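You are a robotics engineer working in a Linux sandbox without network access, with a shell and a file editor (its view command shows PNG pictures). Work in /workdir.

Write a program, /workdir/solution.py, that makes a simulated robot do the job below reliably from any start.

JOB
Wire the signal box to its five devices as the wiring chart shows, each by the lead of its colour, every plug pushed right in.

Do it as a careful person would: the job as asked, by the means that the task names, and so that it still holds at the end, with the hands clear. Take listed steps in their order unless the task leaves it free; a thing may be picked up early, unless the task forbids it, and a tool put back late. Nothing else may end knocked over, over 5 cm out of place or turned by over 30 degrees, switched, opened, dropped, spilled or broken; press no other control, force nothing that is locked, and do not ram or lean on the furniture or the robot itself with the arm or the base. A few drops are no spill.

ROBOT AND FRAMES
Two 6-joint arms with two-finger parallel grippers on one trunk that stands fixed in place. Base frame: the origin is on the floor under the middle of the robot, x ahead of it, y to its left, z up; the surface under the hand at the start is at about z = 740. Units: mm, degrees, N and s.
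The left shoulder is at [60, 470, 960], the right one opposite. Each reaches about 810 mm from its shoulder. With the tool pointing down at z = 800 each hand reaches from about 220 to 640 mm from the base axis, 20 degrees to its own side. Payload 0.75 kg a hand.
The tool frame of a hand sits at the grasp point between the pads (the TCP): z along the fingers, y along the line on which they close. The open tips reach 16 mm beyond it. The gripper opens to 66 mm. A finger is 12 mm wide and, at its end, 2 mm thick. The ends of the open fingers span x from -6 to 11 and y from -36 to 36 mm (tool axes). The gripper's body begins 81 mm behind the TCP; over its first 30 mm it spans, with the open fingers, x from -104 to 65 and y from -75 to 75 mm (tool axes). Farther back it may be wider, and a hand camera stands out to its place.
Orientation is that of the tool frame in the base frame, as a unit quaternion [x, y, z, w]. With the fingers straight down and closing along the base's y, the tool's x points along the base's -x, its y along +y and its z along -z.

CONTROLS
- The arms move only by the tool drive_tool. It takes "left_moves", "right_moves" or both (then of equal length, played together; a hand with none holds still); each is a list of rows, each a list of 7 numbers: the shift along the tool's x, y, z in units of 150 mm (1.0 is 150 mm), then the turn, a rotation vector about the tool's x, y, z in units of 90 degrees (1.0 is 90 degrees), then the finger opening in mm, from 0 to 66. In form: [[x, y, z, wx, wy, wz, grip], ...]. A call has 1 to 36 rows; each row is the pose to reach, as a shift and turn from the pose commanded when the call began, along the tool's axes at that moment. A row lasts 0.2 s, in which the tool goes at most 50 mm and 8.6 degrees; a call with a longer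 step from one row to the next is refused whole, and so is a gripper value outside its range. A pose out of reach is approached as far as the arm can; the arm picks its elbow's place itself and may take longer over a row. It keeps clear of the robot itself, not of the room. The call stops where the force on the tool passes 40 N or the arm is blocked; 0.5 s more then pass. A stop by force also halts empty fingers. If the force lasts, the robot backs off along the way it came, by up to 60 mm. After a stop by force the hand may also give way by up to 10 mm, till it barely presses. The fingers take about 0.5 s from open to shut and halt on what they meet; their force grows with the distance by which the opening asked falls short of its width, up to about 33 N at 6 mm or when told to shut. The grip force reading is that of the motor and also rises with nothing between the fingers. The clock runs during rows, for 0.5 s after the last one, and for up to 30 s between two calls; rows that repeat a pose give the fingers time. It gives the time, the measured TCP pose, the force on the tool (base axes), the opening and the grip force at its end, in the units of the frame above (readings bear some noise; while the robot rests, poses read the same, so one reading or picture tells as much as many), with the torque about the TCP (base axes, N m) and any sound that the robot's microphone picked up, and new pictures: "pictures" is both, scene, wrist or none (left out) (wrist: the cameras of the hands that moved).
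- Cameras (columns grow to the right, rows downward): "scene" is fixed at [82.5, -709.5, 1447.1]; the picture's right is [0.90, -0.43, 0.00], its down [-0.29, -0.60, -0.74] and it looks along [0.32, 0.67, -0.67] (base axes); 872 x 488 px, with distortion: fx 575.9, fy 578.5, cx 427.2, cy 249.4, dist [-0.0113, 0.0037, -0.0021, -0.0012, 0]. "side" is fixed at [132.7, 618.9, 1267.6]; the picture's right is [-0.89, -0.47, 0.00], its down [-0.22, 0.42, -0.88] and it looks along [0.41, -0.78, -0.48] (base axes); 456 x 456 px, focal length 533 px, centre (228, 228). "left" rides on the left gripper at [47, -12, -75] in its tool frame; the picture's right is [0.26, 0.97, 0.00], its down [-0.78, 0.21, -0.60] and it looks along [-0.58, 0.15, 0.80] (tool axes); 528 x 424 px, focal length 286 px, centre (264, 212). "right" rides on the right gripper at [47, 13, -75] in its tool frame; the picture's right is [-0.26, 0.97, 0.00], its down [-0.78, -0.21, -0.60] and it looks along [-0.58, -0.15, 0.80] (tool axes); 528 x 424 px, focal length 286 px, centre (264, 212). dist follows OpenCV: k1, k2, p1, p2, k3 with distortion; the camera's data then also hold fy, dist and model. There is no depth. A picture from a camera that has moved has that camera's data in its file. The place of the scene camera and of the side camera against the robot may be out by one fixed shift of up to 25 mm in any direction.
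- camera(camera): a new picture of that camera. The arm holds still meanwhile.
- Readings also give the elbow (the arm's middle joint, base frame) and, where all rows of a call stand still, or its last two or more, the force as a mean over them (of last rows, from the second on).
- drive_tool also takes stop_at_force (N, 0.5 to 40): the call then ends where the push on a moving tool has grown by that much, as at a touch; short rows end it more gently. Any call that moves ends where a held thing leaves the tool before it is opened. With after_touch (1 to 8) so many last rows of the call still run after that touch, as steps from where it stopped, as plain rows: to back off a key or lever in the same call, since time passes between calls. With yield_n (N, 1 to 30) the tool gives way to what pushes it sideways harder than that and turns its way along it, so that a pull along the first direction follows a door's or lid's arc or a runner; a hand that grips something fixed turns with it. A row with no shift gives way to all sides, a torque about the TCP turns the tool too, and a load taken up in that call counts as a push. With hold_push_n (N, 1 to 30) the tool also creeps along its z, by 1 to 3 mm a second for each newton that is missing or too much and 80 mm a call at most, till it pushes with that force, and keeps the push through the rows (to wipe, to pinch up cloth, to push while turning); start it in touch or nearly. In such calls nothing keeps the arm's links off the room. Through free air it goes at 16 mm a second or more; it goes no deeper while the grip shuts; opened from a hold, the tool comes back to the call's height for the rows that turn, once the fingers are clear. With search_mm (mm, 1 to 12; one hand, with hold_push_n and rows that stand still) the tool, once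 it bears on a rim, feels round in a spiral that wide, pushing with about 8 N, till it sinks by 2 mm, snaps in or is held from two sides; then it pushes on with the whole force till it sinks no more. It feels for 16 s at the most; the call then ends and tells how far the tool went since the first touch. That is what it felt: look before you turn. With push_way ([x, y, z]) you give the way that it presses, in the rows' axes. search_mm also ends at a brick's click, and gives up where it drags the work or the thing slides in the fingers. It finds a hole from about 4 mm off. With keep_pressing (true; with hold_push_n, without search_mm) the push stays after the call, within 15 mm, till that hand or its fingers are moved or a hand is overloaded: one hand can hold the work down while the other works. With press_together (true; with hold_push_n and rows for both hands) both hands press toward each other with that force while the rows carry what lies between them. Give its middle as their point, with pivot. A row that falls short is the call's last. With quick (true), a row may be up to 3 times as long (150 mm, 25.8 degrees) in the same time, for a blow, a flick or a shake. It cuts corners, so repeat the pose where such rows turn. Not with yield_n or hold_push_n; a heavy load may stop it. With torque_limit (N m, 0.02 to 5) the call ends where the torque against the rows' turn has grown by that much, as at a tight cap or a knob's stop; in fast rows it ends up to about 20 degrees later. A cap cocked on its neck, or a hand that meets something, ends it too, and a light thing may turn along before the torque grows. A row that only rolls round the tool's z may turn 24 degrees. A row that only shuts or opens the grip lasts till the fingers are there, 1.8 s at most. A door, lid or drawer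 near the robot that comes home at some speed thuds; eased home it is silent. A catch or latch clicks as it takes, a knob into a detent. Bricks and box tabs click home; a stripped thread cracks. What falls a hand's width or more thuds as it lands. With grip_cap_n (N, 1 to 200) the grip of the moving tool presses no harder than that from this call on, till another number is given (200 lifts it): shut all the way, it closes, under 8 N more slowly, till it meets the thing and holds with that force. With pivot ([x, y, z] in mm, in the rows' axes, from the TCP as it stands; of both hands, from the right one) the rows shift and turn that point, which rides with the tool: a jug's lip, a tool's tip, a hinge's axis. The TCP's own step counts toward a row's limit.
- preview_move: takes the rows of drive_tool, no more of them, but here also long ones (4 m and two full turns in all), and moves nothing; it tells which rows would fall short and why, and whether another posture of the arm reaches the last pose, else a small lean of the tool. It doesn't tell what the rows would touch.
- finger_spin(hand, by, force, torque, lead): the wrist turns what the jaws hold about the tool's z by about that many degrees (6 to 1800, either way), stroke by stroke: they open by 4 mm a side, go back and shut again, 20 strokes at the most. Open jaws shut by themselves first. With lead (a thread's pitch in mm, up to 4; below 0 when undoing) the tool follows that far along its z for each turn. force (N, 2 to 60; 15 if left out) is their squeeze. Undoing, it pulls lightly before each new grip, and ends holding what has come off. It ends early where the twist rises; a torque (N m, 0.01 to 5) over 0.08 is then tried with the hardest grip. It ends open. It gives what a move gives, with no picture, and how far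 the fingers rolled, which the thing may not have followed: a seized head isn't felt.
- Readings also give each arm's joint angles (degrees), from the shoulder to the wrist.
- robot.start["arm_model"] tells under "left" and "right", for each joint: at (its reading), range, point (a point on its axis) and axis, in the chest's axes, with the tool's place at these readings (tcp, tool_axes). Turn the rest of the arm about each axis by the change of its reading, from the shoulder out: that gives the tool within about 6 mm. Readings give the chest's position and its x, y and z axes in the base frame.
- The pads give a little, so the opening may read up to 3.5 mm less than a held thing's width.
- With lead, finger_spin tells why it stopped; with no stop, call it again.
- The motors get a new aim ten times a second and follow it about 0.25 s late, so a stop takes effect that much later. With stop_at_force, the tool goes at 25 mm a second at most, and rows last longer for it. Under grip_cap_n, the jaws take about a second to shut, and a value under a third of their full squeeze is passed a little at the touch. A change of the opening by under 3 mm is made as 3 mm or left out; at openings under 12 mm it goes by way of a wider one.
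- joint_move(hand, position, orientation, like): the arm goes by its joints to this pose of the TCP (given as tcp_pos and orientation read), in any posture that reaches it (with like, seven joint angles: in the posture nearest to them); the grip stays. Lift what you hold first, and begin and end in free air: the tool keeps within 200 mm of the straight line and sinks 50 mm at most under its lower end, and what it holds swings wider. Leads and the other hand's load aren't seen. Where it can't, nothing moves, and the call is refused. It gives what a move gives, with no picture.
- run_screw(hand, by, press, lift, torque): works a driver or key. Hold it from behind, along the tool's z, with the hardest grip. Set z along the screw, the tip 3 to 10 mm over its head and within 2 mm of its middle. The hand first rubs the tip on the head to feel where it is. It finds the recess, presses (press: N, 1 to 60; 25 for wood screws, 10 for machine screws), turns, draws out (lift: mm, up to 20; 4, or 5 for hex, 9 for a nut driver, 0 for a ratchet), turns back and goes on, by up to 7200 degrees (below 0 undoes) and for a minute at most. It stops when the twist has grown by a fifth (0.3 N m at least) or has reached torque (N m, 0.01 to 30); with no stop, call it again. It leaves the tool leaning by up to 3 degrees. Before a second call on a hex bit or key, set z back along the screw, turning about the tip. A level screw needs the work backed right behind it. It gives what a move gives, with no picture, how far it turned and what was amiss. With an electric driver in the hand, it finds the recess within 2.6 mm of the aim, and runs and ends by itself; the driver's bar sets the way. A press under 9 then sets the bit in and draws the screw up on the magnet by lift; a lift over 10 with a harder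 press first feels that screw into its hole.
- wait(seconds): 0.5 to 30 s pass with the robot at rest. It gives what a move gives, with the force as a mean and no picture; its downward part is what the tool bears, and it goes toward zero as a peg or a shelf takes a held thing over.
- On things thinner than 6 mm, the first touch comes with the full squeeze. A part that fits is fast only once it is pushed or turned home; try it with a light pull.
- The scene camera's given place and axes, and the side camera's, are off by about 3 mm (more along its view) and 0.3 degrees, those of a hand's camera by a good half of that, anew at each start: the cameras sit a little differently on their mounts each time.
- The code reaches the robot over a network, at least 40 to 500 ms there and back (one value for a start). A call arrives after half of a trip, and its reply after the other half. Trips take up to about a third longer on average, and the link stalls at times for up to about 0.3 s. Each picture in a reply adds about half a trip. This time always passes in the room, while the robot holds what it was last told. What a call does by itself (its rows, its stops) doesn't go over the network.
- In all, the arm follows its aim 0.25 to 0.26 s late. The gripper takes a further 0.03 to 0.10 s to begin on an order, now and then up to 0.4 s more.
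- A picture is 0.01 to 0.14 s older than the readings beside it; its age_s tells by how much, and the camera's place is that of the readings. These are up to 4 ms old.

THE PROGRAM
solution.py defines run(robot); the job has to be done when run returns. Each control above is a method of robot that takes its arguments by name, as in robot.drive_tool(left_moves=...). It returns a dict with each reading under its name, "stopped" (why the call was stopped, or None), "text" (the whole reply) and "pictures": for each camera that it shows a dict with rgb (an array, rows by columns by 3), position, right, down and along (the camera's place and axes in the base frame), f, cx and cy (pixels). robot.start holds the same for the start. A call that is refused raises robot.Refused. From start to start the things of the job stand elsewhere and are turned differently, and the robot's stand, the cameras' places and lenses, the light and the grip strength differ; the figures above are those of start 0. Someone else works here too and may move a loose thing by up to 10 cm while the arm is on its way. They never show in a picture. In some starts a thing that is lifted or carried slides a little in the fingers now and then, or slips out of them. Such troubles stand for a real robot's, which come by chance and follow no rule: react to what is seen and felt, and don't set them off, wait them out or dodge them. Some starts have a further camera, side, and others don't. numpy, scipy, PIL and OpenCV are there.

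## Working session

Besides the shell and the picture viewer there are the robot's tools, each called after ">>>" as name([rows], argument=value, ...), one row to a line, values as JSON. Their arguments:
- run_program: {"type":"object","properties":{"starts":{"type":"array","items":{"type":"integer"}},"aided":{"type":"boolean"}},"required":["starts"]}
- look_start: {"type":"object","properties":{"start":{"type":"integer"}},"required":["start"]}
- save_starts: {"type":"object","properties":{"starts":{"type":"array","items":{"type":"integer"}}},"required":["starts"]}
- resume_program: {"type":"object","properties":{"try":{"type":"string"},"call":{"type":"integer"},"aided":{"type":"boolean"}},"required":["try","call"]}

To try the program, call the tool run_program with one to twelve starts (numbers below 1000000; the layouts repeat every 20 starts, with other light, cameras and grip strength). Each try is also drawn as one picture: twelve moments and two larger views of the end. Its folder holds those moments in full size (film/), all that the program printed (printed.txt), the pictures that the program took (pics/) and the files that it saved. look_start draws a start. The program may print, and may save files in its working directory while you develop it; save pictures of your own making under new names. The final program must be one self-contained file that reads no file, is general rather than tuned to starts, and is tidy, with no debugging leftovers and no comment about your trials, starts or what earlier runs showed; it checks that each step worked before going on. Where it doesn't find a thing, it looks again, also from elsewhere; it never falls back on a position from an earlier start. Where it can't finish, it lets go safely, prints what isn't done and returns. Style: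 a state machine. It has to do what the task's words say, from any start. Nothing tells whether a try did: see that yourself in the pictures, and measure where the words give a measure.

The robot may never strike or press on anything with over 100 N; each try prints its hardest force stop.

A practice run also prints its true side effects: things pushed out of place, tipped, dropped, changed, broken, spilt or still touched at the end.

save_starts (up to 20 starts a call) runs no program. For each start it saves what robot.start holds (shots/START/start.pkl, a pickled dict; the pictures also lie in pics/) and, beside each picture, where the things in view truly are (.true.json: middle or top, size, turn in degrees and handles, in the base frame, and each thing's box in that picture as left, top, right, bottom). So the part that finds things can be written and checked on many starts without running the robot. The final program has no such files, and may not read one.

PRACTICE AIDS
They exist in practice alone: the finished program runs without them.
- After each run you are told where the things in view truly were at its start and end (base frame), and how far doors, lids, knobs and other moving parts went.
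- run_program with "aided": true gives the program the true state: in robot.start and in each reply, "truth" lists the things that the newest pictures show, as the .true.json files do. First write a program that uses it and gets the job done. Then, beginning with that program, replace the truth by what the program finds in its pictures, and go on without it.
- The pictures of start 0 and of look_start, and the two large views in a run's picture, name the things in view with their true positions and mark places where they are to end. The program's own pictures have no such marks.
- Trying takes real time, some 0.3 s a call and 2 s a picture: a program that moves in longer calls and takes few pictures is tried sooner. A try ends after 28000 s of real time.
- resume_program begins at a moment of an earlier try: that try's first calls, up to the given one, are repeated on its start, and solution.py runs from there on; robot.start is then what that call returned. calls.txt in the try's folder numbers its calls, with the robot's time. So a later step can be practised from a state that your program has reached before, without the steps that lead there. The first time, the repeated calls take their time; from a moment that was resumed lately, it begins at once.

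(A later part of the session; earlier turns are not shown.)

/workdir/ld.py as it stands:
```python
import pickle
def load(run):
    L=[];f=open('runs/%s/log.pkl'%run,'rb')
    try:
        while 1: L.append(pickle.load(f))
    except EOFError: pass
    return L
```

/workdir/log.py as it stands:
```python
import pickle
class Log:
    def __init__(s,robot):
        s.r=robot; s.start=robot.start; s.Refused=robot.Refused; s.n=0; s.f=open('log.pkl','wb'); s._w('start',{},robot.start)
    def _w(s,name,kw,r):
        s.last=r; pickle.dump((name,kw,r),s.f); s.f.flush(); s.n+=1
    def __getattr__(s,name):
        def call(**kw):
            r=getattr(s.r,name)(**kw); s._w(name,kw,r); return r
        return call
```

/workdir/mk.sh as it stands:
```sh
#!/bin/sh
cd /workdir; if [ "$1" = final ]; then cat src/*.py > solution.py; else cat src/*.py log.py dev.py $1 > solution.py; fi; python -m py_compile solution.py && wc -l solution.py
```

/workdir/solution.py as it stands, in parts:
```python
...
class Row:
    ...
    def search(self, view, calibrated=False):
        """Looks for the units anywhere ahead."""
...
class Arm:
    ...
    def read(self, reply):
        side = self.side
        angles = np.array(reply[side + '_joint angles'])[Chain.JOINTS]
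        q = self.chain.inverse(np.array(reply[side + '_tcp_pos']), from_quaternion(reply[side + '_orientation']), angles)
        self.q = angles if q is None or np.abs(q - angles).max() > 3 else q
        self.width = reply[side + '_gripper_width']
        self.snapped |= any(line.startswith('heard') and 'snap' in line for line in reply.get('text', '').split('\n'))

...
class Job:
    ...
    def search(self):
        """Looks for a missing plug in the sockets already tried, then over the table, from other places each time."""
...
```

```bash
cd /workdir; python odd.py 028 | grep -v -E 'regrasp .*> push w 1[45]\.|push .*> release .*snap True|inspect .*> regrasp|choose .*> inspect' | cut -c1-150 | head -120; grep -h 'regrasp .*> ' runs/028*/states.txt | grep -v 'inspect\|release .*> regrasp' | awk '{print $NF}' | sort -n | uniq -c | tr '\n' ';'
```

```text
== 028_start302
 61 l approach 2c > plan green->1 [ 396 106] -24 own 0.94 pinch [ 0 0 0 0]
 61 l plan 0c > grasp tilt 20 where -9.5 roll -20.0
 70 l grasp 9c > carry w 14.9
 73 l aim 2c > feel hole [-0.1 -0. ] held [-11.1 0.3 18.5] [ 0. -5.5 -1.5]
 78 l feel 5c > push tip [ 5.3 0.3 0. ] F [-15.1 12.2 0.7] snap False
 84 l push 6c > release tip [ 9.5 -0.3 1.6] F [-24.3 -0.9 -5.8] snap False
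 gap 1 4.9
 88 l release 4c > regrasp 
186 r approach 1c > choose 
214 r approach 1c > plan orange->LAMP [ 518 -199] 10 own 0.99 pinch [ 0 62 0 56]
214 r plan 0c > tug 
226 r tug 12c > let_go at [ 456.3 -210.9 748. ] w 3.1
283 r approach 1c > choose 
437 r inspect 11c > None 
END ['1', '2', '3', '4', '5', 'AIR', 'CHUCK', 'DOOR', 'LAMP', 'STOP']
== 028_start304
 90 r approach 1c > plan red->4 [ 480 -346] 8 own 0.96 AHEAD pinch [ 0 0 0 0]
 90 r plan 0c > grasp tilt 20 where -9.5 spot [ 450. -400.] -13
 99 r grasp 9c > lay_down w 15.1
245 l approach 1c > choose 
274 r approach 2c > choose 
430 r inspect 11c > None 
END ['1', '2', '3', '4', '5', 'AIR', 'CHUCK', 'DOOR', 'LAMP', 'STOP']
== 028_start306
 9 r choose 0c > peer red->4 [ 391 -330] 19 own 0.52 UNSURE pinch [ 0 0 0 0]
 11 r peer 2c > choose 
 73 r approach 1c > choose 
101 l approach 2c > plan yellow->3 [ 471 5] -19 own 0.99 pinch [ 0 0 0 0]
101 l plan 0c > grasp tilt 20 where -9.5 spot [440. -60.] -34
110 l grasp 9c > lay_down w 14.8
229 r approach 2c > plan blue->2 [ 442 -218] 5 own 0.60 CROSSED pinch [ 55 59 62 76]
229 r plan 0c > tug 
241 r tug 12c > let_go at [ 325.7 -248. 748. ] w 2.9
246 r approach 1c > plan red->4 [ 391 -329] 20 own 0.84 CROSSED pinch [ 109 69 102 55]
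246 r plan 0c > tug 
258 r tug 12c > let_go at [ 341.4 -347.5 748. ] w 5.5
263 r approach 1c > plan red->STOP [ 411 -392] 18 own 0.98 pinch [ 0 0 0 0]
263 r plan 0c > grasp tilt 13 where -9.5 roll 20.0
272 r grasp 9c > carry w 14.8
275 r aim 2c > feel hole [ 0.1 -0.2] held [-11.3 0.6 14.6] [ 0. -0.6 0.9]
288 r feel 13c > push tip [ 6.8 0.8 1. ] F [-14.8 0.9 -0.7] snap False
294 r push 6c > release tip [ 11.3 0.3 1.4] F [-30.5 -0.5 -10.1] snap False
 gap STOP 1.0
298 r release 4c > regrasp 
349 r approach 1c > choose 
 gap AIR None
402 r inspect 1c > choose 
402 r choose 0c > search AIR
 gap AIR None
404 r search 2c > choose 
  ok 405 r  blue->AIR  pinch [ 14  37   0   0] w 14.8 [-0.0, -2.7, -0.2] feel 6
561 r inspect 11c > None 
END ['1', '2', '3', '4', '5', 'AIR', 'CHUCK', 'DOOR', 'LAMP', 'STOP']
== 028_start307
  ok  61 r  orange->LAMP  pinch [ 0  0  0  0] w 15.0 [0.0, 0.0, -0.1] feel 25
107 r approach 1c > choose 
107 r choose 0c > search 2
108 r search 1c > choose 
109 r approach 1c > plan orange->5 [450 -73] 63 own 0.99 AHEAD pinch [ 0 0 0 0]
109 r plan 0c > grasp tilt 20 where -9.5 spot [400. -70.] 34
118 r grasp 9c > lay_down w 14.7
184 r approach 1c > plan orange->5 [392 -83] 78 own 0.99 pinch [ 0 4 0 78]
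184 r plan 0c > grasp tilt 20 where -9.5 roll 0.0
193 r grasp 9c > carry w 15.0
196 r aim 2c > feel hole [-0.1 0.1] held [-11.2 -0.1 14.7] [ 0. -0.6 -0.2]
239 r feel 43c > aim tip [ 0.4 -2.1 -2.7] F [-6.4 5.8 -6.3] snap False
242 r aim 3c > feel hole [ 0. 0.] held [-10.2 0.5 16.2] [-0. 1. 0.9]
249 r feel 7c > push tip [ 6.5 1. -0.4] F [-16.1 -2. 2.9] snap False
257 r approach 1c > plan yellow->3 [455 -26] 2 own 0.99 pinch [ 0 0 0 0]
257 r plan 0c > grasp tilt 20 where -9.5 roll 0.0
266 r grasp 9c > carry w 15.0
269 r aim 2c > feel hole [-0.1 0.2] held [-6.5 -0.3 17.8] [ 0. -1.1 -0.1]
283 r feel 14c > push tip [ 4.8 0. 3.2] F [-11.7 -0.3 0.7] snap False
289 r push 6c > aim tip [ 7.5 0.6 3.1] F [-20. 7.1 -7.8] snap False
292 r aim 3c > feel hole [ 0. -0.] held [-5.8 -0.2 19.6] [-0. 6.9 1.4]
298 r feel 6c > push tip [ 4.7 0.5 -0.2] F [-7.9 1.5 -8.5] snap False
362 r approach 2c > plan yellow->DOOR [ 461 26] 34 own 0.99 pinch [ 0 0 0 0]
362 r plan 0c > grasp tilt 30 where -9.5 spot [ 410. 110.] 34
371 r grasp 9c > lay_down w 15.0
  ok 381 l  yellow->DOOR  pinch [ 0  0  0  0] w 14.7 [0.0, -16.7, 0.1] feel 17
546 l inspect 11c > None 
END ['1', '2', '3', '4', '5', 'AIR', 'CHUCK', 'DOOR', 'LAMP', 'STOP']
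== 028_start310
 9 r choose 0c > search 4
 10 r search 1c > choose 
 63 r approach 1c > choose 
 63 r choose 0c > peer red->STOP [ 343 -358] -81 own 0.52 UNSURE pinch [ 0 0 0 0]
 65 r peer 2c > choose 
 67 l approach 2c > choose 
  ok  69 r  orange->5  pinch [ 0  0  1  0] w 15.0 [-0.0, 8.2, 0.0] feel 5
 96 l approach 2c > plan yellow->3 [ 430 35] -26 own 0.98 pinch [ 0 0 0 0]
 96 l plan 0c > grasp tilt 20 where -9.5 spot [380. -20.] -34
105 l grasp 9c > lay_down w 15.0
142 l approach 2c > choose 
142 l choose 0c > search 1
143 l search 1c > choose 
170 l approach 1c > choose 
170 l choose 0c > search CHUCK
171 l search 1c > choose 
226 r approach 1c > plan red->4 [ 391 -355] -98 own 0.79 CROSSED pinch [ 31 53 0 0]
226 r plan 0c > grasp tilt 20 where 7.5 spot [ 440. -410.] -34
235 r grasp 9c > lay_down w 15.0
270 r approach 1c > choose 
270 r choose 0c > search STOP
271 r search 1c > choose 
  ok 272 r  red->STOP  pinch [ 14  69   0  37] w 15.0 [0.0, 0.6, -0.9] feel 5
299 r approach 1c > plan yellow->DOOR [517 -2] 21 own 0.99 pinch [ 0 0 2 8]
299 r plan 0c > grasp tilt 20 where -45.0 spot [ 410. 40.] 34
310 r grasp 11c > lay_down w 3.8
 gap 1 None
359 l inspect 1c > choose 
516 l inspect 11c > None 
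END ['1', '2', '3', '4', '5', 'AIR', 'CHUCK', 'DOOR', 'LAMP', 'STOP']
== 028_start311
 10 r approach 1c > plan orange->LAMP [ 442 -157] -7 own 0.99 AHEAD pinch [ 0 0 0 0]
 10 r plan 0c > grasp tilt 20 where -9.5 spot [ 400. -120.] 8
 19 r grasp 9c > lay_down w 14.9
  ok  55 r  blue->AIR  pinch [ 0  0  0  0] w 14.9 [-0.0, -0.1, 1.2] feel 25
126 r approach 1c > choose 
      2 14.7;     12 14.8;     19 14.9;     17 15.0;      9 15.1;
```

```bash
cd /workdir; awk '$1>=340 && $1<=392 || /gap/' runs/028_start310/states.txt | sed -n '9,45p' | cut -c1-150; cat > hist.py <<'E'
import sys,numpy as np
from ld import load
L=load(sys.argv[1]);col=sys.argv[2];a,b=int(sys.argv[3]),int(sys.argv[4]);last=None
for i,(name,kw,r) in enumerate(L):
    if a<=i<=b:
        P=sorted([tuple(int(v) for v in t['centre'])+(int(t['yaw']),) for t in r.get('truth') or [] if t['name']==col+' plug'],key=lambda p:p[1])
        if P and P!=last: print(i,P); last=P
E
python hist.py 028_start306 blue 225 404 | awk 'NR%1==0' | cut -c1-90 | head -70
```

```text
      gap STOP -1.9
341 l push      4c  0.0s > release  tip [13.1 -0.1 -1.3] F [-28.5   9.3   3.2] snap True
      gap DOOR -1.6
345 l release   4c  0.3s > choose  
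345 l choose    0c  0.0s > inspect  
      gap CHUCK -1.8
346 l inspect   1c  0.3s > regrasp  
353 l regrasp   7c  0.0s > push  w 15.0
354 l push      1c  0.0s > release  tip [10.7 -0.7 -0.8] F [-16.   -2.    6.4] snap True
      gap CHUCK -1.2
358 l release   4c  0.2s > choose  
358 l choose    0c  0.0s > inspect  
      gap 1 None
359 l inspect   1c  0.3s > choose  
359 l choose    0c  0.0s > approach  green->1 [480 -40] -39 own 0.70 pinch [ 0  0  0  0]
360 l approach  1c  0.3s > plan  green->1 [480 -40] -40 own 0.94 pinch [ 0  0  0  0]
360 l plan      0c  0.0s > grasp  tilt 20 where -9.5 roll -20.0
369 l grasp     9c  0.0s > carry  w 14.8
370 l carry     1c  0.0s > aim  
372 l aim       2c  0.8s > feel  hole [ 0.1 -0.1] held [-11.5   0.8  16.5] [ 0.   0.1 -0.4]
377 l feel      5c  0.0s > push  tip [ 5.3  0.6 -0.2] F [-13.8   8.9  -0.1] snap False
383 l push      6c  0.0s > release  tip [14.   0.  -0.5] F [-26.4  10.1  -1.7] snap True
      gap 1 -2.0
387 l release   4c  0.3s > choose  
387 l choose    0c  0.0s > inspect  
      gap DOOR -1.1
388 l inspect   1c  0.2s > regrasp  
      gap DOOR -1.5
      gap CHUCK -1.4
      gap CHUCK -0.6
      gap 2 -1.3
      gap 2 -1.2
      gap STOP -1.8
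      gap STOP -1.4
      gap LAMP -1.1
      gap LAMP -1.2
      gap AIR -1.7
225 [(533, -290, 782, -90), (442, -219, 748, -85)]
238 [(533, -290, 782, -90), (444, -218, 748, -80)]
240 [(533, -290, 782, -90), (446, -217, 748, -80)]
241 [(533, -290, 782, -90), (372, -214, 748, -71)]
242 [(533, -290, 782, -90), (372, -214, 748, -72)]
243 [(533, -290, 782, -90), (402, -182, 748, -59)]
255 [(533, -290, 782, -90), (402, -182, 748, -58)]
258 [(473, -306, 748, -88), (384, -202, 748, -60)]
259 [(473, -306, 748, -89), (384, -202, 748, -60)]
260 [(473, -306, 748, -89), (384, -202, 748, -64)]
323 [(474, -306, 749, -90), (384, -203, 748, -65)]
325 [(451, -305, 816, -90), (384, -203, 748, -65)]
326 [(441, -156, 748, -100), (481, -83, 815, -91)]
327 [(441, -156, 748, -100), (487, -92, 812, -91)]
328 [(441, -156, 748, -100), (496, -79, 784, -90)]
329 [(442, -155, 748, -104), (507, -77, 782, -90)]
330 [(443, -154, 748, -105), (511, -78, 782, -90)]
331 [(444, -153, 748, -106), (517, -79, 781, -90)]
332 [(452, -147, 748, -104), (524, -80, 782, -90)]
333 [(452, -147, 748, -104), (524, -80, 782, -89)]
335 [(457, -144, 748, -101), (505, -76, 777, -89)]
336 [(457, -144, 748, -101), (515, -78, 782, -90)]
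337 [(457, -144, 748, -101), (518, -80, 781, -90)]
338 [(457, -144, 748, -101), (524, -80, 782, -90)]
339 [(457, -144, 748, -101), (527, -80, 782, -90)]
340 [(457, -144, 748, -102), (529, -80, 782, -90)]
342 [(458, -143, 748, -103), (532, -80, 783, -89)]
343 [(458, -143, 748, -103), (533, -80, 783, -90)]
344 [(458, -143, 748, -103), (533, -80, 782, -90)]
```

```bash
cd /workdir; ./mk.sh final; cp solution.py old/final_ctx9a.py; cp -r src old/src_ctx9b; python - <<'E'
import ast,re,collections
s=open('solution.py').read();t=ast.parse(s)
names=collections.Counter(re.findall(r'[A-Za-z_]\w*',s))
for n in ast.walk(t):
    if isinstance(n,(ast.FunctionDef,ast.ClassDef)) and names[n.name]<2: print('unused',n.name)
    if isinstance(n,ast.Name) and isinstance(n.ctx,ast.Store) and names[n.id]<2: print('unused var',n.id)
    if isinstance(n,ast.Attribute) and isinstance(n.ctx,ast.Store) and names[n.attr]<2: print('unused attr',n.attr)
print([l for l in s.split('\n') if re.search(r'print\(|open\(|truth|pickle|TODO|start \d|trial',l)])
print(max(map(len,s.split('\n'))))
E
grep -n '#' solution.py | grep -v -e '-----' | cut -c1-170 | head -60
```

```text
1473 solution.py
["            print('The hand could not go back to its rest: %s' % trouble)", "            print('Not done: nothing is wired, as the box, the devices or the chart could not be made out.')", "            print('Not done: the %s lead is not plugged into %s.' % (self.wanted[socket], socket))"]
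129
19:WIDE, NARROW, SHUT = 66.0, 26.0, 0.0     # finger openings
148:        hue -= 7 * np.clip((rgb[..., 0] - 240) / 12, 0, 1)     # where red is overexposed, orange looks yellow
174:FONT = {  # a bold sans: each letter as its width and its strokes
235:DEVICE_LABELS = {  # letter height, width, and whether the letters on the face are light
418:PLUG_HALF = 8.0         # half the body's thickness
419:PLUG_TIP = 22.5         # from the plug's middle to the end of its pin
421:BODY_MIDDLE = -10.0     # along the plug from its middle
423:BODY, BOOT, NUT, CABLE = -9.5, -31., 7.5, -45.     # where it may be gripped
426:HARMLESS = .07          # share of a finger's landing place that leads may take
550:        axes = plug.axes @ turn(Y * .35 * max(mean[4], 0))      # seen from behind, a nose droops more than it seems to
586:        if not self.crossed:        # the fingers can close over a lead that only lies beside the body
633:        self.plugs = []     # the newest first
635:        self.bends = {}     # where each lead's bend lay at first
791:    STIFFNESS = np.array([3, 4.6, 5, 1.2, 2.6, .3])     # N m for each degree of lead
792:    SLACK = np.array([.15, 1.2, .45, 0, 0, 0])          # the lead that friction takes up
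793:    STRETCH = 600.0                                     # from shoulder to wrist, the elbow still a little bent
843:        if shortfall:       # the order then stays as far into that row as the arm could follow
906:OUTLOOKS = {  # x, y, z, heading and tilt of the hand
911:AIMING_TILTS = (20, 24, 13)     # at which the hand's camera sees both the held plug and its socket
913:ROLL = 20.0             # about the pin, toward the shoulder, for a socket that is else too far
914:FINGER_REACH = 18.5     # of the closed tips below the grasp point
918:PLUG_WIDTH = 16.8       # a wider grip has the plug on edge, or a lead with it
919:TRIES = 24              # for each socket
938:        self.wanted = {}                            # the colour for each socket
939:        self.seated = {}                            # the sockets that are done, with the gap last seen at each
940:        self.latched = set()                        # the sockets at which the plug was heard to snap in
941:        self.ways = {}                              # the arm, tilt and roll with which each socket is served
943:        self.grasps = []                            # each plug as it lay when it was gripped, and where
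944:        self.arm = self.arms[0]                     # the arm at work; the other one rests
945:        self.plug = self.socket = None              # the task in hand
946:        self.keep_off = []                          # courses of leads from which the plug is to be taken away
947:        self.where = self.tilt = self.spot = None   # how it is gripped, and where it is to be laid
948:        self.held = self.hole = None                # the plug in the hand's frame; the socket's mouth
959:    # ---- helpers
1126:    # ---- states
1251:            if plug.room(course) < 20 and not self.count[socket, 'shifts']:     # the fingers would catch its own lead
1315:        if self.arm.pose()[0][2] < p[2] + 12:       # else it already rests on another plug
1373:        slant = X + .25 * Y * np.sign(self.arm.chain.points[1, 1] - self.hole[1])    # keeps the waist turning one way
```

>>> run_program(starts=[1010,1011,1012,1013,1014,1015,1016,1017,1018,1019])

```text
start 1010: the program ran to its end; ended at 839 s after 533 calls; force stops 0; side effects: none; picture: runs/029_start1010/film.png
truly, at the start (base frame, mm): green lead middle [354.0, 142.0, 745.0]; green plug middle [460.0, 226.0, 748.0], turned -67.0 degrees; green plug middle [485.0, 167.0, 748.0], turned -60.0 degrees; yellow lead middle [332.0, 121.0, 745.0]; yellow plug middle [468.0, 96.0, 748.0], turned -111.0 degrees; yellow plug middle [431.0, 32.0, 748.0], turned -116.0 degrees; blue lead middle [287.0, -305.0, 744.0]; blue plug middle [391.0, -220.0, 748.0], turned -69.0 degrees; blue plug middle [421.0, -282.0, 748.0], turned -65.0 degrees; orange lead middle [371.0, -11.0, 743.0]; orange plug middle [505.0, -14.0, 748.0], turned -105.0 degrees; orange plug middle [488.0, -77.0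, 748.0], turned -105.0 degrees; red lead middle [282.0, -318.0, 746.0]; red plug middle [405.0, -371.0, 748.0], turned -128.0 degrees; red plug middle [366.0, -424.0, 748.0], turned -129.0 degrees; wiring chart middle [747.0, -113.0, 908.0], turned -90.0 degrees
truly, at the end (base frame, mm): green lead middle [406.0, 11.0, 760.0]; green plug middle [533.0, 60.0, 782.0], turned -89.0 degrees; green plug middle [533.0, -39.0, 781.0], turned -93.0 degrees; yellow lead middle [424.0, 14.0, 765.0]; yellow plug middle [533.0, 150.0, 782.0], turned -89.0 degrees; yellow plug middle [533.0, -120.0, 782.0], turned -90.0 degrees; blue lead middle [430.0, -220.0, 762.0]; blue plug middle [533.0, -80.0, 782.0], turned -90.0 degrees; blue plug middle [533.0, -290.0, 783.0], turned 1.0 degrees; orange lead middle [415.0, -287.0, 758.0]; orange plug middle [533.0, -200.0, 782.0], turned -89.0 degrees; orange plug middle [533.0, -365.0, 782.0], turned -90.0 degrees; red lead middle [427.0, -295.0, 763.0]; red plug middle [533.0, -160.0, 782.0], turned -90.0 degrees; red plug middle [534.0, -440.0, 782.0], turned -90.0 degrees

start 1011: the program ran to its end; ended at 955 s after 510 calls; force stops 0; side effects: none; picture: runs/029_start1011/film.png
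truly, at the start (base frame, mm): green lead middle [288.0, 163.0, 743.0]; green plug middle [420.0, 189.0, 748.0], turned -93.0 degrees; green plug middle [417.0, 123.0, 748.0], turned -93.0 degrees; yellow lead middle [361.0, 0.0, 743.0]; yellow plug middle [489.0, 42.0, 748.0], turned -86.0 degrees; yellow plug middle [493.0, -24.0, 748.0], turned -86.0 degrees; blue lead middle [339.0, -236.0, 743.0]; blue plug middle [471.0, -265.0, 748.0], turned -116.0 degrees; blue plug middle [441.0, -324.0, 748.0], turned -116.0 degrees; orange lead middle [324.0, -111.0, 743.0]; orange plug middle [458.0, -93.0, 748.0], turned -97.0 degrees; orange plug middle [450.0, -159.0, 748.0], turned -97.0 degrees; red lead middle [335.0, -394.0, 743.0]; red plug middle [466.0, -365.0, 748.0], turned -92.0 degrees; red plug middle [464.0, -431.0, 748.0], turned -92.0 degrees; wiring chart middle [767.0, -123.0, 908.0], turned -82.0 degrees
truly, at the end (base frame, mm): green lead middle [406.0, 8.0, 762.0]; green plug middle [533.0, 60.0, 782.0], turned -89.0 degrees; green plug middle [533.0, -40.0, 782.0], turned -90.0 degrees; yellow lead middle [425.0, 14.0, 760.0]; yellow plug middle [533.0, 150.0, 782.0], turned -90.0 degrees; yellow plug middle [533.0, -120.0, 782.0], turned -90.0 degrees; blue lead middle [423.0, -209.0, 764.0]; blue plug middle [533.0, -80.0, 782.0], turned -90.0 degrees; blue plug middle [533.0, -290.0, 782.0], turned -90.0 degrees; orange lead middle [415.0, -257.0, 765.0]; orange plug middle [533.0, -200.0, 782.0], turned -91.0 degrees; orange plug middle [533.0, -365.0, 782.0], turned -90.0 degrees; red lead middle [431.0, -282.0, 766.0]; red plug middle [533.0, -160.0, 782.0], turned -90.0 degrees; red plug middle [533.0, -440.0, 782.0], turned -91.0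 degrees

start 1012: the program ran to its end; ended at 681 s after 450 calls; force stops 0; side effects: none; picture: runs/029_start1012/film.png
truly, at the start (base frame, mm): green lead middle [376.0, 242.0, 743.0]; green plug middle [504.0, 203.0, 748.0], turned -121.0 degrees; green plug middle [470.0, 147.0, 748.0], turned -121.0 degrees; yellow lead middle [360.0, 32.0, 743.0]; yellow plug middle [492.0, 56.0, 748.0], turned -94.0 degrees; yellow plug middle [488.0, -9.0, 748.0], turned -94.0 degrees; blue lead middle [293.0, -289.0, 743.0]; blue plug middle [400.0, -206.0, 748.0], turned -66.0 degrees; blue plug middle [426.0, -266.0, 748.0], turned -66.0 degrees; orange lead middle [339.0, -153.0, 743.0]; orange plug middle [456.0, -87.0, 748.0], turned -75.0 degrees; orange plug middle [473.0, -151.0, 748.0], turned -75.0 degrees; red lead middle [302.0, -423.0, 743.0]; red plug middle [430.0, -383.0, 748.0], turned -87.0 degrees; red plug middle [434.0, -449.0, 748.0], turned -87.0 degrees
truly, at the end (base frame, mm): green lead middle [405.0, 9.0, 762.0]; green plug middle [533.0, 60.0, 782.0], turned -89.0 degrees; green plug middle [533.0, -39.0, 782.0], turned -92.0 degrees; yellow lead middle [425.0, 12.0, 759.0]; yellow plug middle [533.0, 150.0, 781.0], turned -89.0 degrees; yellow plug middle [533.0, -120.0, 782.0], turned -90.0 degrees; blue lead middle [414.0, -186.0, 761.0]; blue plug middle [533.0, -80.0, 781.0], turned -90.0 degrees; blue plug middle [533.0, -290.0, 782.0], turned -89.0 degrees; orange lead middle [409.0, -283.0, 761.0]; orange plug middle [533.0, -200.0, 782.0], turned -89.0 degrees; orange plug middle [533.0, -365.0, 782.0], turned -90.0 degrees; red lead middle [425.0, -300.0, 765.0]; red plug middle [533.0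, -160.0, 782.0], turned -89.0 degrees; red plug middle [533.0, -440.0, 782.0], turned -90.0 degrees

start 1013: the program ran to its end; ended at 798 s after 500 calls; force stops 0; side effects: none; picture: runs/029_start1013/film.png
truly, at the start (base frame, mm): green lead middle [325.0, 119.0, 744.0]; green plug middle [444.0, 180.0, 748.0], turned -76.0 degrees; green plug middle [461.0, 116.0, 748.0], turned -79.0 degrees; yellow lead middle [283.0, 49.0, 744.0]; yellow plug middle [413.0, 12.0, 748.0], turned -119.0 degrees; yellow plug middle [380.0, -45.0, 748.0], turned -121.0 degrees; blue lead middle [303.0, -254.0, 743.0]; blue plug middle [434.0, -220.0, 748.0], turned -89.0 degrees; blue plug middle [435.0, -286.0, 748.0], turned -89.0 degrees; orange lead middle [349.0, -91.0, 743.0]; orange plug middle [484.0, -85.0, 748.0], turned -102.0 degrees; orange plug middle [470.0, -150.0, 748.0], turned -102.0 degrees; red lead middle [365.0, -467.0, 743.0]; red plug middle [462.0, -373.0, 748.0], turned -60.0 degrees; red plug middle [495.0, -431.0, 748.0], turned -60.0 degrees
truly, at the end (base frame, mm): green lead middle [429.0, -12.0, 769.0]; green plug middle [533.0, -39.0, 782.0], turned 89.0 degrees; green plug middle [533.0, 60.0, 782.0], turned 90.0 degrees; yellow lead middle [429.0, 15.0, 760.0]; yellow plug middle [533.0, 150.0, 782.0], turned -90.0 degrees; yellow plug middle [534.0, -120.0, 782.0], turned -90.0 degrees; blue lead middle [425.0, -211.0, 763.0]; blue plug middle [533.0, -80.0, 782.0], turned -89.0 degrees; blue plug middle [534.0, -290.0, 782.0], turned -90.0 degrees; orange lead middle [416.0, -272.0, 765.0]; orange plug middle [534.0, -200.0, 782.0], turned -90.0 degrees; orange plug middle [534.0, -365.0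, 782.0], turned -91.0 degrees; red lead middle [428.0, -288.0, 764.0]; red plug middle [533.0, -160.0, 782.0], turned -90.0 degrees; red plug middle [534.0, -439.0, 782.0], turned -91.0 degrees

start 1014: the program ran to its end; ended at 734 s after 468 calls; force stops 0; side effects: none; picture: runs/029_start1014/film.png
truly, at the start (base frame, mm): green lead middle [347.0, 127.0, 743.0]; green plug middle [466.0, 189.0, 748.0], turned -77.0 degrees; green plug middle [481.0, 124.0, 748.0], turned -77.0 degrees; yellow lead middle [306.0, 26.0, 743.0]; yellow plug middle [432.0, 75.0, 748.0], turned -83.0 degrees; yellow plug middle [440.0, 9.0, 748.0], turned -83.0 degrees; blue lead middle [293.0, -250.0, 743.0]; blue plug middle [426.0, -232.0, 748.0], turned -97.0 degrees; blue plug middle [418.0, -298.0, 748.0], turned -97.0 degrees; orange lead middle [312.0, -136.0, 743.0]; orange plug middle [439.0, -91.0, 748.0], turned -85.0 degrees; orange plug middle [445.0, -157.0, 748.0], turned -85.0 degrees; red lead middle [336.0, -365.0, 743.0]; red plug middle [470.0, -350.0, 748.0], turned -98.0 degrees; red plug middle [461.0, -416.0, 748.0], turned -98.0 degrees; wiring chart middle [764.0, -123.0, 908.0], turned -96.0 degrees
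truly, at the end (base frame, mm): green lead middle [405.0, 11.0, 763.0]; green plug middle [533.0, 60.0, 782.0], turned -91.0 degrees; green plug middle [533.0, -39.0, 782.0], turned -93.0 degrees; yellow lead middle [425.0, 14.0, 762.0]; yellow plug middle [533.0, 150.0, 782.0], turned -89.0 degrees; yellow plug middle [533.0, -120.0, 782.0], turned -89.0 degrees; blue lead middle [419.0, -209.0, 762.0]; blue plug middle [533.0, -80.0, 781.0], turned -89.0 degrees; blue plug middle [533.0, -290.0, 782.0], turned -89.0 degrees; orange lead middle [438.0, -286.0, 769.0]; orange plug middle [533.0, -200.0, 783.0], turned -88.0 degrees; orange plug middle [533.0, -365.0, 782.0], turned -90.0 degrees; red lead middle [425.0, -297.0, 770.0]; red plug middle [533.0, -160.0, 782.0], turned -90.0 degrees; red plug middle [533.0, -440.0, 782.0], turned -91.0 degrees

start 1015: the program ran to its end; ended at 972 s after 510 calls; force stops 0; side effects: none; picture: runs/029_start1015/film.png
truly, at the start (base frame, mm): green lead middle [363.0, 176.0, 743.0]; green plug middle [495.0, 201.0, 748.0], turned -93.0 degrees; green plug middle [492.0, 135.0, 748.0], turned -93.0 degrees; yellow lead middle [282.0, 14.0, 743.0]; yellow plug middle [411.0, 43.0, 748.0], turned -93.0 degrees; yellow plug middle [413.0, -18.0, 748.0], turned -93.0 degrees; blue lead middle [346.0, -200.0, 743.0]; blue plug middle [479.0, -220.0, 748.0], turned -113.0 degrees; blue plug middle [453.0, -281.0, 748.0], turned -113.0 degrees; orange lead middle [353.0, -2.0, 746.0]; orange plug middle [501.0, -18.0, 748.0], turned -107.0 degrees; orange plug middle [447.0, -80.0, 748.0], turned -106.0 degrees; red lead middle [364.0, -427.0, 743.0]; red plug middle [487.0, -372.0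, 748.0], turned -80.0 degrees; red plug middle [498.0, -437.0, 748.0], turned -80.0 degrees
truly, at the end (base frame, mm): green lead middle [406.0, 14.0, 760.0]; green plug middle [533.0, 60.0, 782.0], turned -89.0 degrees; green plug middle [533.0, -39.0, 782.0], turned -93.0 degrees; yellow lead middle [423.0, 13.0, 766.0]; yellow plug middle [533.0, 150.0, 782.0], turned -89.0 degrees; yellow plug middle [533.0, -120.0, 782.0], turned -91.0 degrees; blue lead middle [415.0, -183.0, 759.0]; blue plug middle [533.0, -80.0, 782.0], turned -90.0 degrees; blue plug middle [533.0, -290.0, 782.0], turned -90.0 degrees; orange lead middle [409.0, -281.0, 762.0]; orange plug middle [533.0, -200.0, 782.0], turned -91.0 degrees; orange plug middle [533.0, -365.0, 782.0], turned -90.0 degrees; red lead middle [427.0, -299.0, 761.0]; red plug middle [533.0, -160.0, 782.0], turned -90.0 degrees; red plug middle [533.0, -440.0, 782.0], turned -91.0 degrees

start 1016: the program ran to its end; ended at 725 s after 473 calls; force stops 0; side effects: none; picture: runs/029_start1016/film.png
truly, at the start (base frame, mm): green lead middle [272.0, 9.0, 743.0]; green plug middle [379.0, 90.0, 748.0], turned -67.0 degrees; green plug middle [405.0, 30.0, 748.0], turned -65.0 degrees; yellow lead middle [373.0, 41.0, 744.0]; yellow plug middle [495.0, 101.0, 748.0], turned -111.0 degrees; yellow plug middle [471.0, 39.0, 748.0], turned -111.0 degrees; blue lead middle [269.0, -236.0, 746.0]; blue plug middle [393.0, -184.0, 748.0], turned -75.0 degrees; blue plug middle [403.0, -243.0, 748.0], turned -82.0 degrees; orange lead middle [370.0, -248.0, 743.0]; orange plug middle [469.0, -156.0, 748.0], turned -61.0 degrees; orange plug middle [500.0, -215.0, 748.0], turned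 -62.0 degrees; red lead middle [284.0, -291.0, 744.0]; red plug middle [417.0, -322.0, 748.0], turned -118.0 degrees; red plug middle [384.0, -379.0, 748.0], turned -115.0 degrees
truly, at the end (base frame, mm): green lead middle [413.0, -20.0, 759.0]; green plug middle [533.0, 60.0, 782.0], turned -90.0 degrees; green plug middle [533.0, -41.0, 782.0], turned -88.0 degrees; yellow lead middle [451.0, -3.0, 767.0]; yellow plug middle [533.0, 150.0, 782.0], turned -89.0 degrees; yellow plug middle [533.0, -120.0, 782.0], turned -90.0 degrees; blue lead middle [414.0, -185.0, 761.0]; blue plug middle [533.0, -80.0, 782.0], turned -90.0 degrees; blue plug middle [533.0, -290.0, 782.0], turned -89.0 degrees; orange lead middle [410.0, -280.0, 761.0]; orange plug middle [533.0, -200.0, 782.0], turned -91.0 degrees; orange plug middle [533.0, -365.0, 782.0], turned -90.0 degrees; red lead middle [426.0, -301.0, 764.0]; red plug middle [533.0, -160.0, 782.0], turned -90.0 degrees; red plug middle [533.0, -440.0, 782.0], turned -90.0 degrees

start 1017: the program ran to its end; ended at 865 s after 543 calls; force stops 0; side effects: none; picture: runs/029_start1017/film.png
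truly, at the start (base frame, mm): green lead middle [365.0, 115.0, 745.0]; green plug middle [456.0, 197.0, 748.0], turned -66.0 degrees; green plug middle [496.0, 167.0, 748.0], turned -58.0 degrees; yellow lead middle [279.0, 48.0, 745.0]; yellow plug middle [400.0, 5.0, 748.0], turned -130.0 degrees; yellow plug middle [373.0, -57.0, 748.0], turned -123.0 degrees; blue lead middle [315.0, -215.0, 743.0]; blue plug middle [450.0, -208.0, 748.0], turned -101.0 degrees; blue plug middle [437.0, -273.0, 748.0], turned -101.0 degrees; orange lead middle [362.0, 37.0, 743.0]; orange plug middle [492.0, 2.0, 748.0], turned -124.0 degrees; orange plug middle [458.0, -57.0, 748.0], turned -117.0 degrees; red lead middle [294.0, -377.0, 743.0]; red plug middle [429.0, -377.0, 748.0], turned -104.0 degrees; red plug middle [413.0, -441.0, 748.0], turned -104.0 degrees
truly, at the end (base frame, mm): green lead middle [413.0, 37.0, 761.0]; green plug middle [533.0, 60.0, 782.0], turned -89.0 degrees; green plug middle [533.0, -40.0, 783.0], turned -90.0 degrees; yellow lead middle [450.0, 13.0, 778.0]; yellow plug middle [533.0, 150.0, 782.0], turned 92.0 degrees; yellow plug middle [534.0, -120.0, 782.0], turned -90.0 degrees; blue lead middle [416.0, -194.0, 759.0]; blue plug middle [534.0, -80.0, 782.0], turned -90.0 degrees; blue plug middle [533.0, -290.0, 782.0], turned -91.0 degrees; orange lead middle [412.0, -264.0, 760.0]; orange plug middle [534.0, -200.0, 782.0], turned -90.0 degrees; orange plug middle [533.0, -365.0, 782.0], turned -90.0 degrees; red lead middle [427.0, -298.0, 760.0]; red plug middle [534.0, -160.0, 782.0], turned -90.0 degrees; red plug middle [534.0, -439.0, 782.0], turned -91.0 degrees

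start 1018: the program ran to its end; ended at 820 s after 466 calls; force stops 1, the hardest at 40 N; side effects: none; picture: runs/029_start1018/film.png
truly, at the start (base frame, mm): green lead middle [354.0, 81.0, 745.0]; green plug middle [460.0, 155.0, 748.0], turned -76.0 degrees; green plug middle [493.0, 94.0, 748.0], turned -70.0 degrees; yellow lead middle [352.0, 45.0, 744.0]; yellow plug middle [481.0, 27.0, 748.0], turned -111.0 degrees; yellow plug middle [469.0, -23.0, 748.0], turned -107.0 degrees; blue lead middle [347.0, -257.0, 743.0]; blue plug middle [482.0, -259.0, 748.0], turned -105.0 degrees; blue plug middle [465.0, -323.0, 748.0], turned -105.0 degrees; orange lead middle [332.0, -113.0, 743.0]; orange plug middle [466.0, -95.0, 748.0], turned -97.0 degrees; orange plug middle [458.0, -161.0, 748.0], turned -97.0 degrees; red lead middle [297.0, -465.0, 743.0]; red plug middle [397.0, -374.0, 748.0], turned -62.0 degrees; red plug middle [428.0, -432.0, 748.0], turned -62.0 degrees
truly, at the end (base frame, mm): green lead middle [433.0, 48.0, 765.0]; green plug middle [533.0, 60.0, 782.0], turned -90.0 degrees; green plug middle [533.0, -40.0, 782.0], turned -91.0 degrees; yellow lead middle [434.0, 9.0, 764.0]; yellow plug middle [533.0, 150.0, 782.0], turned -89.0 degrees; yellow plug middle [533.0, -120.0, 782.0], turned -91.0 degrees; blue lead middle [422.0, -210.0, 764.0]; blue plug middle [533.0, -80.0, 782.0], turned -89.0 degrees; blue plug middle [533.0, -290.0, 782.0], turned -89.0 degrees; orange lead middle [415.0, -258.0, 762.0]; orange plug middle [533.0, -200.0, 782.0], turned -90.0 degrees; orange plug middle [533.0, -365.0, 782.0], turned -90.0 degrees; red lead middle [431.0, -281.0, 767.0]; red plug middle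 [533.0, -160.0, 782.0], turned -90.0 degrees; red plug middle [533.0, -440.0, 782.0], turned -91.0 degrees

start 1019: the program ran to its end; ended at 1240 s after 672 calls; force stops 1, the hardest at 40 N; side effects: none; picture: runs/029_start1019/film.png
truly, at the start (base frame, mm): green lead middle [271.0, -7.0, 743.0]; green plug middle [368.0, 86.0, 748.0], turned -60.0 degrees; green plug middle [401.0, 28.0, 748.0], turned -60.0 degrees; yellow lead middle [377.0, 102.0, 747.0]; yellow plug middle [505.0, 63.0, 748.0], turned -126.0 degrees; yellow plug middle [467.0, 9.0, 748.0], turned -126.0 degrees; blue lead middle [324.0, -283.0, 743.0]; blue plug middle [429.0, -200.0, 748.0], turned -66.0 degrees; blue plug middle [456.0, -260.0, 748.0], turned -69.0 degrees; orange lead middle [302.0, -131.0, 743.0]; orange plug middle [430.0, -90.0, 748.0], turned -86.0 degrees; orange plug middle [434.0, -155.0, 748.0], turned -86.0 degrees; red lead middle [285.0, -323.0, 745.0]; red plug middle [414.0, -360.0, 748.0], turned -120.0 degrees; red plug middle [382.0, -417.0, 748.0], turned -119.0 degrees
truly, at the end (base frame, mm): green lead middle [408.0, -7.0, 761.0]; green plug middle [533.0, 60.0, 782.0], turned -90.0 degrees; green plug middle [533.0, -40.0, 783.0], turned -90.0 degrees; yellow lead middle [424.0, 11.0, 767.0]; yellow plug middle [534.0, 150.0, 782.0], turned -90.0 degrees; yellow plug middle [533.0, -120.0, 782.0], turned -90.0 degrees; blue lead middle [415.0, -185.0, 761.0]; blue plug middle [533.0, -80.0, 782.0], turned -90.0 degrees; blue plug middle [533.0, -290.0, 782.0], turned -90.0 degrees; orange lead middle [409.0, -282.0, 762.0]; orange plug middle [533.0, -200.0, 782.0], turned -91.0 degrees; orange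 plug middle [533.0, -365.0, 782.0], turned -90.0 degrees; red lead middle [426.0, -299.0, 765.0]; red plug middle [533.0, -160.0, 782.0], turned -90.0 degrees; red plug middle [533.0, -440.0, 782.0], turned -90.0 degrees
```

```bash
cd /workdir; for d in runs/029_*; do echo "$d: $(cat $d/printed.txt | tr '\n' ' ' | cut -c1-200) $(cmp $d/solution.py solution.py && echo same)"; done; ls runs/029_start1013/film; grep -h -i -c 'thud' runs/029_*/calls.txt | tr '\n' ' '; head -3 runs/029_start1018/calls.txt | cut -c1-250; grep -i 'stop' runs/029_start101[89]/calls.txt | cut -c1-250 | head
```

```text
runs/029_start1010:  same
runs/029_start1011:  same
runs/029_start1012:  same
runs/029_start1013:  same
runs/029_start1014:  same
runs/029_start1015:  same
runs/029_start1016:  same
runs/029_start1017:  same
runs/029_start1018:  same
runs/029_start1019:  same
00_0s.png
01_42s.png
02_66s.png
03_101s.png
04_143s.png
05_200s.png
06_251s.png
07_349s.png
08_481s.png
09_628s.png
10_697s.png
11_798s.png
0 0 0 0 0 0 0 0 0 0 1 2.9 s drive_tool
2 6.8 s drive_tool
3 10.1 s drive_tool
```

View /workdir/runs/029_start1013/film.png

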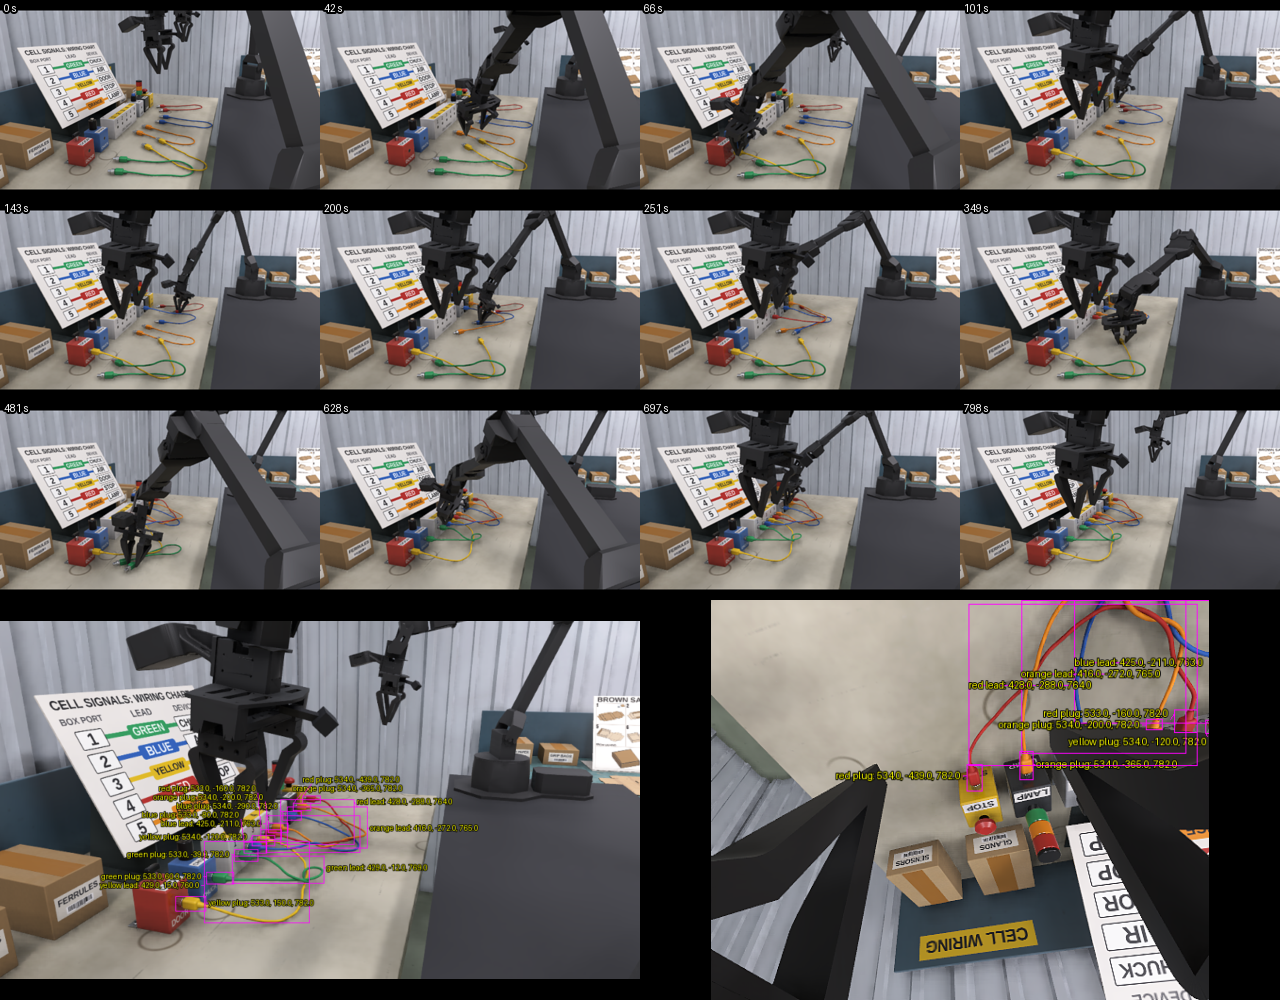

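```bash
cd /workdir; python - <<'E'
import glob,cv2,numpy as np,os
rows=[]
for run in ('1010','1013','1017'):
    F=sorted(glob.glob('runs/029_start%s/pics/*.png'%run),key=lambda f:int(os.path.basename(f).split('_')[0]))
    F=[f for f in F if 'left' in f or 'right' in f][-10:]
    T=[]
    for f in F:
        im=cv2.resize(cv2.imread(f),(380,305),interpolation=cv2.INTER_AREA)[::-1,::-1].copy()
        cv2.putText(im,run+' '+os.path.basename(f)[:-4],(4,16),0,.55,(255,255,255),2);T.append(im)
    rows+=[np.hstack(T[:5]),np.hstack(T[5:])]
cv2.imwrite('v/z.png',np.vstack(rows))
E
```

```text
(no output)
```

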